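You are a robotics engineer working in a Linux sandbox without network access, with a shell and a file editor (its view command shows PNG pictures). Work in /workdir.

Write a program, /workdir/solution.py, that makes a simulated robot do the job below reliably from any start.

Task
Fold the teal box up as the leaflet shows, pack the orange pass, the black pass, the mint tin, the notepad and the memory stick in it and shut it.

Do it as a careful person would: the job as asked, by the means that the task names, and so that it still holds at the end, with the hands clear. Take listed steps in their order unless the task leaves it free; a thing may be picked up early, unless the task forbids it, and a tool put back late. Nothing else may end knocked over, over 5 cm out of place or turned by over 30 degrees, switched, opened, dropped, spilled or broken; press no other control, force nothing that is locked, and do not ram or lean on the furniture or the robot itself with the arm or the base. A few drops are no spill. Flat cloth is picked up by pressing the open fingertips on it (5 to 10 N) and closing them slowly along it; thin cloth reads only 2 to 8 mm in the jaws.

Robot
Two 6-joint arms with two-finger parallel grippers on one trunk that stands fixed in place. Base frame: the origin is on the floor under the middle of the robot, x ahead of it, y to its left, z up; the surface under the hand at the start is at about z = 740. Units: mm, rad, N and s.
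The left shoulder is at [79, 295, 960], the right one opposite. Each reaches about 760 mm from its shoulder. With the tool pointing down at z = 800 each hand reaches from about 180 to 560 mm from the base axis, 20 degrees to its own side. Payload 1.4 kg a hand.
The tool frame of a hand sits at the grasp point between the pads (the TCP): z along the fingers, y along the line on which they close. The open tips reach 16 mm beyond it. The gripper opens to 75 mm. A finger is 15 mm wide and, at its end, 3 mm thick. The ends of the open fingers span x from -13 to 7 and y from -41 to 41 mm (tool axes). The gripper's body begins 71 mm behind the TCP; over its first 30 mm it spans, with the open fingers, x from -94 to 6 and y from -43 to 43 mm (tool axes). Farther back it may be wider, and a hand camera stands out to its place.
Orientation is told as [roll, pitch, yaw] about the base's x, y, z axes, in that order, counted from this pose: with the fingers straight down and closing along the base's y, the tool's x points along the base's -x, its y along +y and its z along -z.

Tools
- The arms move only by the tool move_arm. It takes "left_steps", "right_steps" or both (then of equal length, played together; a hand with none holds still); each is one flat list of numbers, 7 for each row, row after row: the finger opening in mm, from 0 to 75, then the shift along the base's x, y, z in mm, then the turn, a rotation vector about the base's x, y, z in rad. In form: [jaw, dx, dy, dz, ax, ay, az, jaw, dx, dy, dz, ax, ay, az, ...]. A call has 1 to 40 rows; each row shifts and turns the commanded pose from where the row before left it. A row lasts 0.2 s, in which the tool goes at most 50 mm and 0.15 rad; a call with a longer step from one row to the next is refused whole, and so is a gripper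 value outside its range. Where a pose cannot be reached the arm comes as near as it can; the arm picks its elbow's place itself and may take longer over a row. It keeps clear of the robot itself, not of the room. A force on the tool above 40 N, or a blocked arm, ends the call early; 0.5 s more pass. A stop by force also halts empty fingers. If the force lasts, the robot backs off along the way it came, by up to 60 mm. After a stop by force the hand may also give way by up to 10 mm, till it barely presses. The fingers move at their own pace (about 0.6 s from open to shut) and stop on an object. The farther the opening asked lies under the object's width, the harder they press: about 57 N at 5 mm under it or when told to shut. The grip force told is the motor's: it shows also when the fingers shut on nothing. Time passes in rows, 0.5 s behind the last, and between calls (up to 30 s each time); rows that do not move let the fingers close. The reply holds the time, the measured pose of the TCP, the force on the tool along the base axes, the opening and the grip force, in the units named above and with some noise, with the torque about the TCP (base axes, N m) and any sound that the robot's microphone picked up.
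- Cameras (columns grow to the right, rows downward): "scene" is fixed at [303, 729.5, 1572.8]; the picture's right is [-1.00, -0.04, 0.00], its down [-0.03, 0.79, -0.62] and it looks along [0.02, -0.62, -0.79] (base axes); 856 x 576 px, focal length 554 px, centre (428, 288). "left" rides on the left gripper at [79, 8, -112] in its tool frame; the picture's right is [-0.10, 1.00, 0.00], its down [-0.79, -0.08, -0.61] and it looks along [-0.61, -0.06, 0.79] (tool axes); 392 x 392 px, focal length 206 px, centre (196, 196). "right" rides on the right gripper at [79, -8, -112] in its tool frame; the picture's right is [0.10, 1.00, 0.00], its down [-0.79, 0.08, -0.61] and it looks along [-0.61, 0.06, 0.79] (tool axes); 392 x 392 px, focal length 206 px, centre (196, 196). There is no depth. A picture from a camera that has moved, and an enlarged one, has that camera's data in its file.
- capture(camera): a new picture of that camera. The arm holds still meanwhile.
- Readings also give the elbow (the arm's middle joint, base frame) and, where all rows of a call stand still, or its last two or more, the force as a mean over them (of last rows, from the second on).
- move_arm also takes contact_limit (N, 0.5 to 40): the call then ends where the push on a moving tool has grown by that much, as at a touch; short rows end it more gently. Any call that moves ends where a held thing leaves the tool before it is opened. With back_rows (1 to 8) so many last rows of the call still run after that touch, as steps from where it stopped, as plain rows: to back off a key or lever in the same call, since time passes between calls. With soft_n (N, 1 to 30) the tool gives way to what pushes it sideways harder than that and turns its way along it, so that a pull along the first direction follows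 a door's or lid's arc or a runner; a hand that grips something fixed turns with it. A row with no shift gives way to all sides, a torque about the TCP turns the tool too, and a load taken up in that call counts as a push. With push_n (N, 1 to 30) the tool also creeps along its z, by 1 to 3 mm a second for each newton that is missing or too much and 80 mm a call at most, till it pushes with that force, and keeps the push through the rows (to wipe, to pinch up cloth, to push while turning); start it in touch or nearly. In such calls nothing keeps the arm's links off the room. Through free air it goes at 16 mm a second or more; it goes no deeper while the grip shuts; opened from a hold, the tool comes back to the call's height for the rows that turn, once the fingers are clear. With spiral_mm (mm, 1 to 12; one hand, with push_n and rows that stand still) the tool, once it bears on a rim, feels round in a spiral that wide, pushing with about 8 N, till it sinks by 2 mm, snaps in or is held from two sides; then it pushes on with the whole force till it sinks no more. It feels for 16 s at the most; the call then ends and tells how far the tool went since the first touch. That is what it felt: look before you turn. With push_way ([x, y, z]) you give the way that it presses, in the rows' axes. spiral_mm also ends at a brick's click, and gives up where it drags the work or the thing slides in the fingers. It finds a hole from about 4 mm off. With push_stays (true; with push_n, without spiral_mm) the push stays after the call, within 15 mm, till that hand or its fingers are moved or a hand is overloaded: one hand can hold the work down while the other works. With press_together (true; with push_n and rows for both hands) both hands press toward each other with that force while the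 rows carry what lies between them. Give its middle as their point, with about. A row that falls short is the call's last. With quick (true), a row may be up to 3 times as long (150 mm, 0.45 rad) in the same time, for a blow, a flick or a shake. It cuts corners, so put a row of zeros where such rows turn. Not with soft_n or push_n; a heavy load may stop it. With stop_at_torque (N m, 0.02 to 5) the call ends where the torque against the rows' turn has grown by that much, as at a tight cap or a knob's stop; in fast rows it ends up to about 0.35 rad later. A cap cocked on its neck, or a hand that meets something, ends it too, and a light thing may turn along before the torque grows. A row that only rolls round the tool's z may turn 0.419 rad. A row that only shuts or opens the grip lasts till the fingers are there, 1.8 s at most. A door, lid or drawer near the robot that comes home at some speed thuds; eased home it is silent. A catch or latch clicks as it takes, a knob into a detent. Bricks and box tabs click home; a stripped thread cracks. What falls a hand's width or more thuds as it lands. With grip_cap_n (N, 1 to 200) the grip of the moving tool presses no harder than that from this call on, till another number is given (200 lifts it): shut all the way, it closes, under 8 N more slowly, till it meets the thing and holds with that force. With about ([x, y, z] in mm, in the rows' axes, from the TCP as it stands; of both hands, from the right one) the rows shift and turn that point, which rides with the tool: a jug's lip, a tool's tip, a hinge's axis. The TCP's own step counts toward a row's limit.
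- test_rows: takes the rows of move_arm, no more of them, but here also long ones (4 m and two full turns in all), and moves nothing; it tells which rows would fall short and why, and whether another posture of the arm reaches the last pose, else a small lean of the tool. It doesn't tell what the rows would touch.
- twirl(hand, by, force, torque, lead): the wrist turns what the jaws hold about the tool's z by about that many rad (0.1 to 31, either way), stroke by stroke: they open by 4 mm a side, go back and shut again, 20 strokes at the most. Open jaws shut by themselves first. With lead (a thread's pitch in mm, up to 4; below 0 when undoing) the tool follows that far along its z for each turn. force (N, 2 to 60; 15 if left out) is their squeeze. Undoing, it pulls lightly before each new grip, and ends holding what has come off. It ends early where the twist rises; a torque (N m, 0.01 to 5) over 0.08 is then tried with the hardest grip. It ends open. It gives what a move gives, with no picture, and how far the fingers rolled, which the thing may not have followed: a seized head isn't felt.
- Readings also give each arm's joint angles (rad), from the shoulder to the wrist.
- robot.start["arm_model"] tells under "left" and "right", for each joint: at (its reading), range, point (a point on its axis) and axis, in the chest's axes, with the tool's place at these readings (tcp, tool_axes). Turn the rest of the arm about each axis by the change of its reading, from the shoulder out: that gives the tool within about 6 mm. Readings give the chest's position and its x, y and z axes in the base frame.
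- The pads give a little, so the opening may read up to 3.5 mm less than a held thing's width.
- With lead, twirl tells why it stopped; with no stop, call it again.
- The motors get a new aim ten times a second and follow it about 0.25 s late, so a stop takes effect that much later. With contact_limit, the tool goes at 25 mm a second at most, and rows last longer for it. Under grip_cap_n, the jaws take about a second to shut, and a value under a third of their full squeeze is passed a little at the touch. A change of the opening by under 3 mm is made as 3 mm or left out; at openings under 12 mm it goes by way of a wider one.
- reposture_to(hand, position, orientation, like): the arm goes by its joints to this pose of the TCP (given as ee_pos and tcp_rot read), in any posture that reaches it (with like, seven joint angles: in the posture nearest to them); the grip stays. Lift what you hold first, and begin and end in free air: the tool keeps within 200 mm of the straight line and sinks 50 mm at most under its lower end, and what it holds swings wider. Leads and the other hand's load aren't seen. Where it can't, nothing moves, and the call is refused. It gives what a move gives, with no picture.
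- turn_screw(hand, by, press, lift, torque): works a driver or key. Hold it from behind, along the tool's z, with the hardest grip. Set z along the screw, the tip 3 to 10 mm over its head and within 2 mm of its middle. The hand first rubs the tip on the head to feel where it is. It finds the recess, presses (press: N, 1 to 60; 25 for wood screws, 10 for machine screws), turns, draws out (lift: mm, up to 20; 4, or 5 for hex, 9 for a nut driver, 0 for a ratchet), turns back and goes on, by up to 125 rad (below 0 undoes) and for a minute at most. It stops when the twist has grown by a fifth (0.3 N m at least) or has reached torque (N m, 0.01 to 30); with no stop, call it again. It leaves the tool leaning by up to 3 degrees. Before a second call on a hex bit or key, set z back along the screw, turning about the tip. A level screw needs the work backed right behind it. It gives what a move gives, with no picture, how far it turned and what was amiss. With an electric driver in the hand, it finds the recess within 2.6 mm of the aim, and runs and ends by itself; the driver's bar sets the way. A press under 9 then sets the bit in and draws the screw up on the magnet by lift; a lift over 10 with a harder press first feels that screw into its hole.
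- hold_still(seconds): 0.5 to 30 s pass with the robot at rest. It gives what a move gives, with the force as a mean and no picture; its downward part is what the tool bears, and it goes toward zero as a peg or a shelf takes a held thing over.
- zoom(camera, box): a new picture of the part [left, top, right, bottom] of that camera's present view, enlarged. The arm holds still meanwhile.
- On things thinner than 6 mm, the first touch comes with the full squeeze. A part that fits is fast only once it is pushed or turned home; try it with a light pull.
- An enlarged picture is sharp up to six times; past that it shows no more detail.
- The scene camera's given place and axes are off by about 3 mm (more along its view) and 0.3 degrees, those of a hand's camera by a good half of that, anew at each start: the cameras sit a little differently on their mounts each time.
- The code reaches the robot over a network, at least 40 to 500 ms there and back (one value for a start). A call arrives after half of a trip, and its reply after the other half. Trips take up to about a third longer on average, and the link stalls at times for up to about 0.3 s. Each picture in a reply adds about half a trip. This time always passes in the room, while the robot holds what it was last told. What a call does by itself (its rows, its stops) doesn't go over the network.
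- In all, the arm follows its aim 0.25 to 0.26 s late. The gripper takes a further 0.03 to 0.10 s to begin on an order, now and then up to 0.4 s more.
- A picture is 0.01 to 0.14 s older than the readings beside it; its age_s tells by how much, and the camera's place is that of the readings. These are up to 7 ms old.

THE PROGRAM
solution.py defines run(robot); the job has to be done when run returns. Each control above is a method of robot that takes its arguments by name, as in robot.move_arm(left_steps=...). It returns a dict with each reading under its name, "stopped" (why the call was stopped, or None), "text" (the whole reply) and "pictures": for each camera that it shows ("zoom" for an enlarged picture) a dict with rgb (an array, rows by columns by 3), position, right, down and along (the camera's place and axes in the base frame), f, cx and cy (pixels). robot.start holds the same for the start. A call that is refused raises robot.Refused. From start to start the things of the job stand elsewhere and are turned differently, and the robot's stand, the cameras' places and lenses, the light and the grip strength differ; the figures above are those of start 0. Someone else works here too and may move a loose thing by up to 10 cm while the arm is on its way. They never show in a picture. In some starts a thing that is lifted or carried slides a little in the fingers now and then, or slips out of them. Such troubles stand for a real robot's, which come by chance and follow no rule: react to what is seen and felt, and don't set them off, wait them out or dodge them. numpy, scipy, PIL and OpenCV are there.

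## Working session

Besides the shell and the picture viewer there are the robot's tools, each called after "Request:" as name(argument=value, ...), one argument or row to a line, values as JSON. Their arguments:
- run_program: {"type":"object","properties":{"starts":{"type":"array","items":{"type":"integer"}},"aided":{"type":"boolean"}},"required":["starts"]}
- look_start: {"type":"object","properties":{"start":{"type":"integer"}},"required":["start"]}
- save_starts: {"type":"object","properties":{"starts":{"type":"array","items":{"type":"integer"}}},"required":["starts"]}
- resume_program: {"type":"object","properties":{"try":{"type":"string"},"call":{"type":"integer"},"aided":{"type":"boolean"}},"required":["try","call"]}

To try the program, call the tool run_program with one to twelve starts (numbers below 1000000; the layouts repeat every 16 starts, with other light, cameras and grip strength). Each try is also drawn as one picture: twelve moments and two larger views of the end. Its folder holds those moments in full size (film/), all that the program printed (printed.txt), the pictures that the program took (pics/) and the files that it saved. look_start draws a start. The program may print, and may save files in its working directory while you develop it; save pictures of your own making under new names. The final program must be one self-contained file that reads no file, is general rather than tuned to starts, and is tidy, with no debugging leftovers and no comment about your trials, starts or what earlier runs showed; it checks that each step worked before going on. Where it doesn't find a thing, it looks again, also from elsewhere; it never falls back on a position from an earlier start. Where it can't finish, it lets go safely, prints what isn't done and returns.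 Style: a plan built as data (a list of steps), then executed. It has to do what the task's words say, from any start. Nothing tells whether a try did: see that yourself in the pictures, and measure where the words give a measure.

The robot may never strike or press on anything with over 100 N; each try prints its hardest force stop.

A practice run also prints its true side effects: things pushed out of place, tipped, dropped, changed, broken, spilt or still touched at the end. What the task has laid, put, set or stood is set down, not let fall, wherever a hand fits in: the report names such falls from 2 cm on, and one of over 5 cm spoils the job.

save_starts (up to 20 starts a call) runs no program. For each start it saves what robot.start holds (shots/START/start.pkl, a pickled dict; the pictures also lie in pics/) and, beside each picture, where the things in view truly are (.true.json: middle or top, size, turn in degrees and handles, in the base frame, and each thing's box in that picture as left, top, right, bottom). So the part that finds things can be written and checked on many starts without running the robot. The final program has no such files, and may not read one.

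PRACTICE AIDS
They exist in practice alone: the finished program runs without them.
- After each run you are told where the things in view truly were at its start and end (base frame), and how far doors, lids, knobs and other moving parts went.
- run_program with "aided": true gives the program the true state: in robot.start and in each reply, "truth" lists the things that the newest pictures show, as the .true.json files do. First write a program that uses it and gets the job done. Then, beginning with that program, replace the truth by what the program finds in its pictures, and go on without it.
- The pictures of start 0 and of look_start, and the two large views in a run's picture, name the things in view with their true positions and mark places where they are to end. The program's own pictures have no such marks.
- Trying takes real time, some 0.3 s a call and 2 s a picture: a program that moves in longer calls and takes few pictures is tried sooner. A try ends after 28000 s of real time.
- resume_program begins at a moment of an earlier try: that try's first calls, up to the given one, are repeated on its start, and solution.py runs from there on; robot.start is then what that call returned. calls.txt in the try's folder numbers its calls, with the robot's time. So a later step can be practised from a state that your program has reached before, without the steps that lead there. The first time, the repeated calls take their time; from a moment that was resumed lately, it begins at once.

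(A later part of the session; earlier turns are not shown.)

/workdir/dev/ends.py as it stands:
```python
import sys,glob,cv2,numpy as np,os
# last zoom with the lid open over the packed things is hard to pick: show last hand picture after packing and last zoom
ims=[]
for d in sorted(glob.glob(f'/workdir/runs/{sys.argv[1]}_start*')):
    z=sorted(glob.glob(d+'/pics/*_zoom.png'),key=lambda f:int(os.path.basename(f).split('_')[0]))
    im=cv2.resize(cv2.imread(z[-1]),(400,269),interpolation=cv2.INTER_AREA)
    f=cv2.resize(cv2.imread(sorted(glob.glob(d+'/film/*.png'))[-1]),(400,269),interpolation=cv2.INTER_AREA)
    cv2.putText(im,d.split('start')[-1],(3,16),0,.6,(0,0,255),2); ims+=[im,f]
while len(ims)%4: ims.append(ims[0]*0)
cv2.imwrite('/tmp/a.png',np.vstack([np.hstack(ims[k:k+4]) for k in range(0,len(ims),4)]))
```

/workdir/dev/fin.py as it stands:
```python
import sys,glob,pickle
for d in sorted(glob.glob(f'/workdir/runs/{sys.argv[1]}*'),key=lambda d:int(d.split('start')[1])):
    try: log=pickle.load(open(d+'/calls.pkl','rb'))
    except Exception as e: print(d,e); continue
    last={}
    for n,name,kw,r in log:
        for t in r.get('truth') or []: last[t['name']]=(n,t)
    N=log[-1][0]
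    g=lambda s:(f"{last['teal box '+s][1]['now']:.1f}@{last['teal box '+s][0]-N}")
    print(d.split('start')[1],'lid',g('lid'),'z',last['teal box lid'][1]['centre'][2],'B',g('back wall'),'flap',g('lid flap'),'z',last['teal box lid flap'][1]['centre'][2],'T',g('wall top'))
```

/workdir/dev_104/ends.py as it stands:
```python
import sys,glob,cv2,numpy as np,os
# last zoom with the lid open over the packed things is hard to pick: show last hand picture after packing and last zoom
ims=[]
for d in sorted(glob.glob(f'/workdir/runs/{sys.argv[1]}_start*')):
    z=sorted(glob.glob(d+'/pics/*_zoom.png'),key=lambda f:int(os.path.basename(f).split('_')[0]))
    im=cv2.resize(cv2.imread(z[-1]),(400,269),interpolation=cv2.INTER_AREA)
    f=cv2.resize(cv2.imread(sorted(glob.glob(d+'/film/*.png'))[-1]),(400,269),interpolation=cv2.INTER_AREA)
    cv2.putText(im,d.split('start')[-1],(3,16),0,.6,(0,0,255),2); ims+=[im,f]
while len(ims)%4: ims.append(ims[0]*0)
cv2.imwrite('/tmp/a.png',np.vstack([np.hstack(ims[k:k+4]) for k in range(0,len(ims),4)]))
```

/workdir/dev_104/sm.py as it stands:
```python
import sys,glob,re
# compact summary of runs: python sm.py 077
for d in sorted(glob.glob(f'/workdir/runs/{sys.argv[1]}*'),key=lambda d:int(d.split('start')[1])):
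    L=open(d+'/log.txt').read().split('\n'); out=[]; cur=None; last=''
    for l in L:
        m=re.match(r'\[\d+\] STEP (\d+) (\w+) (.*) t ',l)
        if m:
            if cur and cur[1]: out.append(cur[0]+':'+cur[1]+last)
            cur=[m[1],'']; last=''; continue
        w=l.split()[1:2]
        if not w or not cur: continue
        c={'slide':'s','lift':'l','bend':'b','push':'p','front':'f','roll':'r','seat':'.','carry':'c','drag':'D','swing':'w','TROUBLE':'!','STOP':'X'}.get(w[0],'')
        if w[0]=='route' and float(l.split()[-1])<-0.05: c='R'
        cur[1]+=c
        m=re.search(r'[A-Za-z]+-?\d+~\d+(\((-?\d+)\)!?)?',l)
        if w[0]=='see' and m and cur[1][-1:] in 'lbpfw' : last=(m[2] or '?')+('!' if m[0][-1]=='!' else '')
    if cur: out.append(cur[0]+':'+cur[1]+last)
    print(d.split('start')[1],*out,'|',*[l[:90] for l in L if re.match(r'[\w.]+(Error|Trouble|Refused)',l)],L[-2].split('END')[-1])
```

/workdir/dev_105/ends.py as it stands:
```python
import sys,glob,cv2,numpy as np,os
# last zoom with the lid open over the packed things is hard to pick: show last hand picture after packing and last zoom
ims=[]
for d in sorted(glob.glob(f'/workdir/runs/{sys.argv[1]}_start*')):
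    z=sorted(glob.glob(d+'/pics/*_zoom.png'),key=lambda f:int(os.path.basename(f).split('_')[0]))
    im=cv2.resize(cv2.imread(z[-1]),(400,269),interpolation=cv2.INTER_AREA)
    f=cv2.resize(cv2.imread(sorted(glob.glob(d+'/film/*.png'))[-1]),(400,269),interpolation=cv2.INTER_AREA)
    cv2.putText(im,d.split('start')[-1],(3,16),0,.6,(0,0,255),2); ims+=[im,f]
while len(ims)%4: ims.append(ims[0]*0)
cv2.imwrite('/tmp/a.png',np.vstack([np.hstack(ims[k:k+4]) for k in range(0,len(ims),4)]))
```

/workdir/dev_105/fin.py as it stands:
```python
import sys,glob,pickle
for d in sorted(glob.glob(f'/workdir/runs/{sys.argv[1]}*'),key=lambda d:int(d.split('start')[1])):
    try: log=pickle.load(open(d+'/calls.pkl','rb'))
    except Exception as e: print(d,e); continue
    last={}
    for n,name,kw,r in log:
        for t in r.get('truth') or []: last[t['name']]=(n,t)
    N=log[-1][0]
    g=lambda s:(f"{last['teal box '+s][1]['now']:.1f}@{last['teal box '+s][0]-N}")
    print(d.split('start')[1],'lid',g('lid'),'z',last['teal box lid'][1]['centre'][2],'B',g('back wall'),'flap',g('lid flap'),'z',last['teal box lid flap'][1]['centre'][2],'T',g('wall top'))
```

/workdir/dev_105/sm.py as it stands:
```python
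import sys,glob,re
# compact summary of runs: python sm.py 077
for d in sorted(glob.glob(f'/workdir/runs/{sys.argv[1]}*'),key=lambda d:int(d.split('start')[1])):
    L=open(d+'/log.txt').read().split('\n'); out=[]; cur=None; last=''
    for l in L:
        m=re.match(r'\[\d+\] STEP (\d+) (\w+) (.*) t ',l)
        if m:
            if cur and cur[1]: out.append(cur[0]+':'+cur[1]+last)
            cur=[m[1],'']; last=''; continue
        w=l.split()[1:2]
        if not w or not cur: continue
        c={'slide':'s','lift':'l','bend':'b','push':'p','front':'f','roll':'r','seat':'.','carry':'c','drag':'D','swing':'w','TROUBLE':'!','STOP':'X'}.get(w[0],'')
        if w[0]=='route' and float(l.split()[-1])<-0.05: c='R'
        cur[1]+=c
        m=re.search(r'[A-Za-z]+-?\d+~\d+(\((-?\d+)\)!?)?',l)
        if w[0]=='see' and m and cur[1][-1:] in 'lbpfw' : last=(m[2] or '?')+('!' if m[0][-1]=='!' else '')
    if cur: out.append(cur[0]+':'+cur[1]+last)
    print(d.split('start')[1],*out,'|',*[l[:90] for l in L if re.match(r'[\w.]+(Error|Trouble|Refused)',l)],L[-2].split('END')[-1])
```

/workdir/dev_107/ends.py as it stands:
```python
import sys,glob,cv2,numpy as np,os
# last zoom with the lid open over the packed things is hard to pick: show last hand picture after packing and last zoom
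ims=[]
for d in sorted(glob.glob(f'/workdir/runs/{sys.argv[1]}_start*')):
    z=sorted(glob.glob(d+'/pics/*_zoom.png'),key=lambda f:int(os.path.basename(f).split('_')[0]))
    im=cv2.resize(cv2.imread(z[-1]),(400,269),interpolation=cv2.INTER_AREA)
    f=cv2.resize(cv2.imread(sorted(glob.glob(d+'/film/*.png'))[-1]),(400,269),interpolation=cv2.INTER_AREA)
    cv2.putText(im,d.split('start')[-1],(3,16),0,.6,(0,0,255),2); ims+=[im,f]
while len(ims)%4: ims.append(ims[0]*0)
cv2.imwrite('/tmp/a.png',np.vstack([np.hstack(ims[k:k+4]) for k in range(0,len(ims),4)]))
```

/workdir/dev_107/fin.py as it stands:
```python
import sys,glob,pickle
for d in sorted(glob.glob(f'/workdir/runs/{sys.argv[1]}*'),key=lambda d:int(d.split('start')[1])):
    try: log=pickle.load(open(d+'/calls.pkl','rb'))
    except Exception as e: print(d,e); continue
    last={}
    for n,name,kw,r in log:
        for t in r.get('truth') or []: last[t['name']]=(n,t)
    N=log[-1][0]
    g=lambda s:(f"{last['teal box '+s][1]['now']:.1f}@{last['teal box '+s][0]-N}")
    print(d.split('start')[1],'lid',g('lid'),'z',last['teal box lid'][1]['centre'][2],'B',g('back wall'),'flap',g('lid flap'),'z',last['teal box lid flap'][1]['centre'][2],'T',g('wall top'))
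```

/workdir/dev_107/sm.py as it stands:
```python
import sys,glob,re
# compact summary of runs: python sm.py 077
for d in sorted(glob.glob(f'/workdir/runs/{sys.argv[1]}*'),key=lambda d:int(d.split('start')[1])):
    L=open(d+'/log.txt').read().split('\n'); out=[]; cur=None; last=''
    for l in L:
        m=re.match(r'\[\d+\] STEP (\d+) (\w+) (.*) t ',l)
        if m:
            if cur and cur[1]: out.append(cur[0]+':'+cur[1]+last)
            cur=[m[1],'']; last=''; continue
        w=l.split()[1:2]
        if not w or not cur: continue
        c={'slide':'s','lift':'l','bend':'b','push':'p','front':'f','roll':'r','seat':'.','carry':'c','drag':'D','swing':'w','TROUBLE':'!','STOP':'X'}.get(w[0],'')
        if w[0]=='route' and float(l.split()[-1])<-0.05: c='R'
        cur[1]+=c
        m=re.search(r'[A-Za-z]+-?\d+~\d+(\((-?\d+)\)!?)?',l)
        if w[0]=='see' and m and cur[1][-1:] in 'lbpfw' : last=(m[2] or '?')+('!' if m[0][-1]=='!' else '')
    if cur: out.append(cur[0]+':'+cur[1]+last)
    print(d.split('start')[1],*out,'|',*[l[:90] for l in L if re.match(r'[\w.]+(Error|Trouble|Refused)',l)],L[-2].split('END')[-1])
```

```bash
cd /workdir/dev; cp -r /workdir/dev /workdir/dev_108 2>/dev/null; python sm.py 108 2>&1 | tail -60; python fin.py 108 2>&1 | tail -30
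```

```text
214 1:DD 2:c 4:Dc 5:slll57 6:p-24 7:slll58 8:p-45 9:p-26 10:p94 11:Dsssp-17 12:p101 13:lll69 18:f42 19:sr.. 20:sllb92 21:slllb96 22:llb82 27:c 28:Dc 29:c 30:c 31:c 37:w? |  cpu 78 clock 1702.8
312 1:D 4:c 5:ll53 6:p-44 7:sll54 8:p-43 9:sp-21 10:p93 11:sp-22 12:p101 13:slll69 18:f43 19:r.. 20:llb93 21:sllb95 22:llb82 25:s 27:c 28:c 29:c 30:c 31:c 37:w182 |  cpu 66 clock 1581.2
313 5:slll56 6:p-43 7:slll57 8:p-44 9:p-24 10:p94 11:sp-22 12:p100 13:sllll55 18:f42 19:r.... 20:llllb92 21:sssllllllbb95 22:llb79 25:s 27:cX!c 28:c 29:c 30:c 31:c 37:w? |  cpu 75 clock 1655.7
314 1:c 5:ll53 6:p-41 7:csll53 8:sp-42 9:sp-22 10:p101 11:sp-25 12:p93 13:slll68 18:f44 19:r.. 20:slllb90 21:sllb95 22:llb77 25:ss 27:c 28:c 29:c 30:c!c 31:c 37:w180 |  cpu 79 clock 1748.8
315 5:ll57 6:p-25 7:ssll68 8:sp-21 9:csp-21 10:p92 11:sp-17 12:p101 13:slll53 18:f41 19:sr... 20:llb94 21:slllb93 22:llb81 25:s 27:c 28:c 29:c 30:c 31:c 37:w182 |  cpu 76 clock 1590.2
316 5:sllX!37 6:p-44 7:sll56 8:p-43 9:sp-26 10:p94 11:ssp-22 12:p99 13:slll54 18:f43 19:sr.. 20:llb92 21:slllb96 22:llb81 25:s 27:c 28:c 29:c 30:c 31:c 37:w181 |  cpu 72 clock 1552.9
317 5:slll58 6:p-43 7:slll66 8:p-41 9:cssp-26 10:p94 11:sp-24 12:p102 13:sllllll58 18:f42 19:r.. 20:llb94 21:slllb95 22:lllb81 25:s 27:c 28:c 29:c 30:c 31:c 37:w182 |  cpu 75 clock 1642.7
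318 1:DD 3:c 5:slll68 6:p-44 7:scsll53 8:p-44 9:p-22 10:p94 11:sp-44 12:p98 13:slll54 18:f40 19:sr.... 20:llb95 21:ssllllllb94 22:llb82 25:s 27:c 28:c 29:c 30:c 31:c 33:c 37:w180 |  cpu 87 clock 1930.7
324 1:c 3:c 5:cssll52 6:p-41 7:sllll57 8:p-45 9:p-22 10:p90 11:sssp-22 12:sp100 13:lllll56 18:f43 19:r.. 20:lllb92 21:cssslllslllb94 22:llb79 25:s 27:c 28:c!c 29:c 30:c 31:c 37:w180 |  cpu 89 clock 1978.8
326 1:DD 2:c 4:Dc 5:sll54 6:p-43 7:csll54 8:p-44 9:sp-43 10:p95 11:ssp-36 12:p100 13:sslllll58 18:sf43 19:sr.... 20:sllllb94 21:slllb93 22:llb84 27:c 28:Dc 29:c 30:c 31:c 37:w182 |  cpu 84 clock 1761.0
330 1:D 5:ll57 6:p-41 7:csslll59 8:sp-42 9:sp-21 10:p101 11:sp-23 12:p95 13:slll53 18:f42 19:r.. 20:sllb91 21:sllb95 22:sllb76 25:ss 27:c 28:c 29:c 30:c!cc 31:c 32:c 37:w? |  cpu 81 clock 1689.7
334 1:DD 3:c 5:sll60 6:p-26 7:ssll68 8:p-45 9:p-27 10:p94 11:sp-17 12:p103 13:sllll59 18:f45 19:sr.. 20:lllb96 21:sslllb95 22:llb81 27:c 28:c 29:c 30:c 31:c 37:w182 |  cpu 75 clock 1695.3
214 lid 93.2@-1 z 792.0 B 36.0@-26 flap 86.7@-1 z 768.0 T 92.0@-1
312 lid 94.1@-1 z 791.0 B 88.1@-1 flap 85.7@0 z 766.0 T 90.9@0
313 lid 92.5@-1 z 793.0 B 37.0@-26 flap 87.4@0 z 770.0 T 89.7@0
314 lid 92.1@-1 z 795.0 B 87.7@-1 flap 87.6@0 z 773.0 T 90.1@0
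315 lid 93.6@-1 z 791.0 B 88.4@-1 flap 86.3@0 z 766.0 T 89.5@0
316 lid 93.3@-1 z 793.0 B 87.7@-1 flap 86.5@0 z 769.0 T 89.8@0
317 lid 94.3@-1 z 791.0 B 87.9@-1 flap 85.5@0 z 766.0 T 90.5@0
318 lid 92.3@-1 z 794.0 B 87.8@-2 flap 87.4@0 z 772.0 T 90.2@0
324 lid 92.0@-1 z 795.0 B 87.6@-2 flap 87.7@0 z 774.0 T 90.0@0
326 lid 93.4@-1 z 792.0 B 88.1@-2 flap 86.5@-1 z 768.0 T 90.4@0
330 lid 92.1@-1 z 795.0 B 87.7@-1 flap 87.6@0 z 773.0 T 91.5@0
334 lid 93.3@-1 z 792.0 B 88.2@-1 flap 86.6@-1 z 768.0 T 92.2@0
```

```bash
cd /workdir/dev; python3 ends.py 108; ls /workdir; wc -l *.py
```

```text
__pycache__
dev
dev_089
dev_091
dev_101
dev_102
dev_104
dev_105
dev_107
dev_108
dev_mid
dev_old
pics
runs
shots
solution.py
solution_102.py
solution_107.py
start0
   227 arms.py
    93 box.py
    14 calls.py
    39 dry.py
     8 ed.py
    10 ends.py
    12 exp.py
    44 exp_070_tuck.py
    12 exp_base.py
   214 eyes.py
     8 fb.py
    10 fin.py
    39 final.py
   181 geo.py
   101 harness.py
    24 lay.py
    18 load.py
   190 look.py
    14 maps.py
   204 moves.py
    13 pics.py
    15 pv.py
     7 res.py
   129 room.py
     5 setmain.py
     9 sheet.py
    18 sm.py
    93 survey.py
    13 t.py
    30 tb.py
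    12 tb2.py
    78 things.py
    17 tools.py
    12 tr.py
     6 tx.py
    52 vt.py
    11 vw.py
   193 ways.py
   735 work.py
  2910 total
```

View /tmp/a.png

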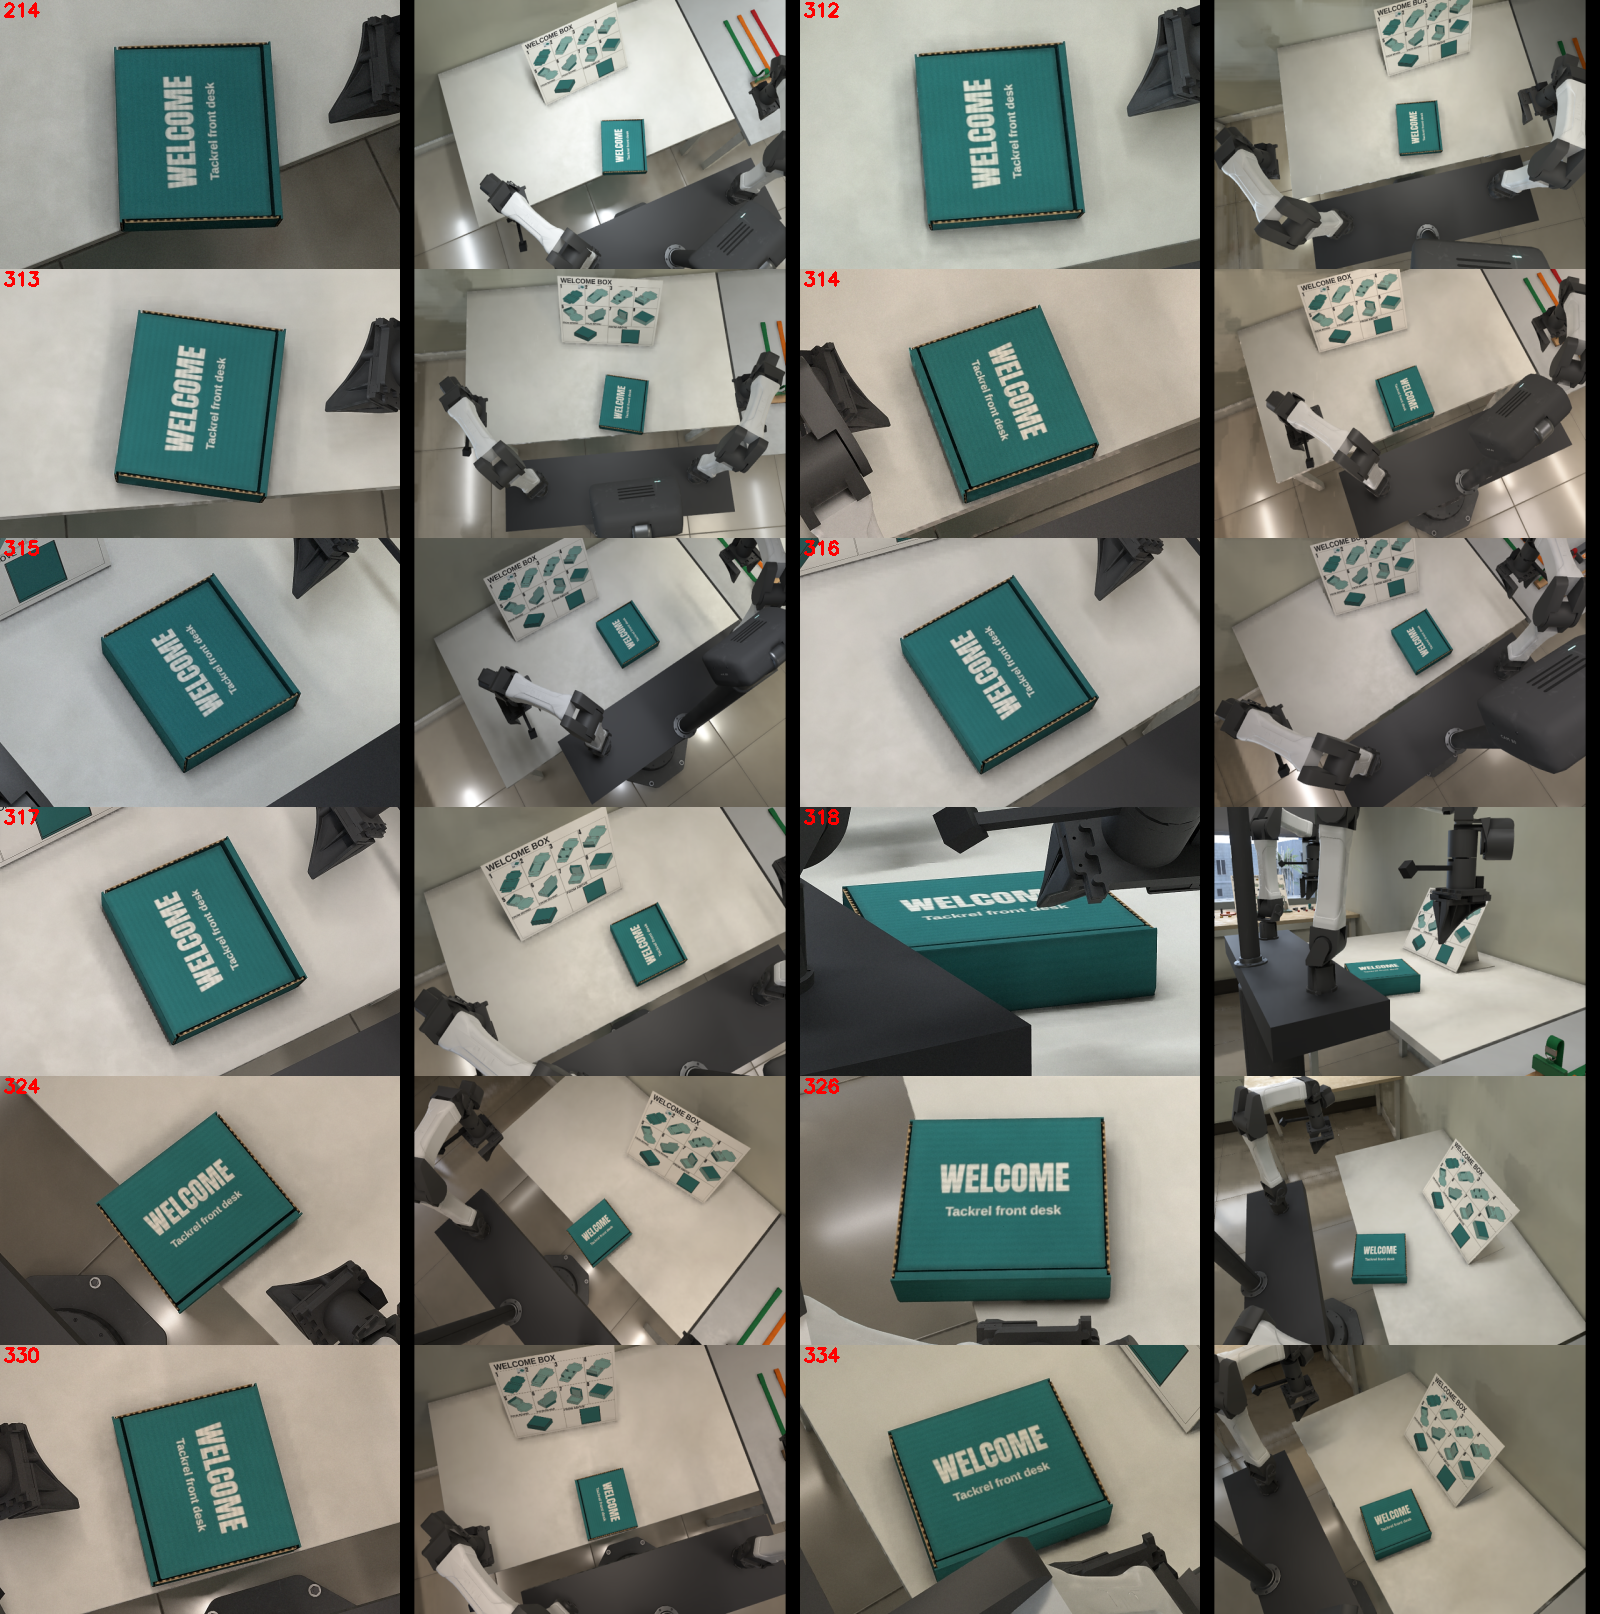

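```bash
cd /workdir/dev; python3 final.py; wc /workdir/solution.py; cp /workdir/solution.py /workdir/solution_109.py
```

```text
undefined {'trouble'}
unused ['_', '__init__', 'run']
attrs only stored []
2318 lines; longest 171
  2317  15210 121442 /workdir/solution.py
```

```bash
cd /workdir; grep -n -i -E "truth|DEV|pickle|open\(|say\(|start 0|run 0|trial" solution.py | head; sed -n 1,40p solution.py
```

```text
"""Folds the teal box up, packs the five things in it and shuts it.

The program first finds the flat box and learns the errors of its arms and cameras from pictures of it. Then it works through
PLAN, at the end of this file. For each step it picks the stroke that leaves the arms most room (sliding the box if need be),
makes it, and looks at the result; a step that fell short is done again.

Lengths are in mm, forces in N and the creases' angles in degrees. A pose or a frame is a 4 x 4 matrix in the base's axes.
"""

import contextlib
import copy
import functools
import itertools
import re
from dataclasses import dataclass
from typing import NamedTuple

import cv2
import numpy as np
from numpy.lib.stride_tricks import sliding_window_view
from scipy.optimize import least_squares
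from scipy.spatial.distance import cdist
from scipy.spatial.transform import Rotation

HANDS = ("left", "right")
TABLE = 740.0
CARD = 3.0
DOWN = np.diag([-1.0, 1.0, -1.0])
TIP = np.array([0, 0, 16.0])
UP = np.array([0, 0, 1.0])
FREE = np.zeros(3)


# ---------------------------------------------------------------- geometry

def vec(*a):
    return np.array(a, float)


def unit(a):
```

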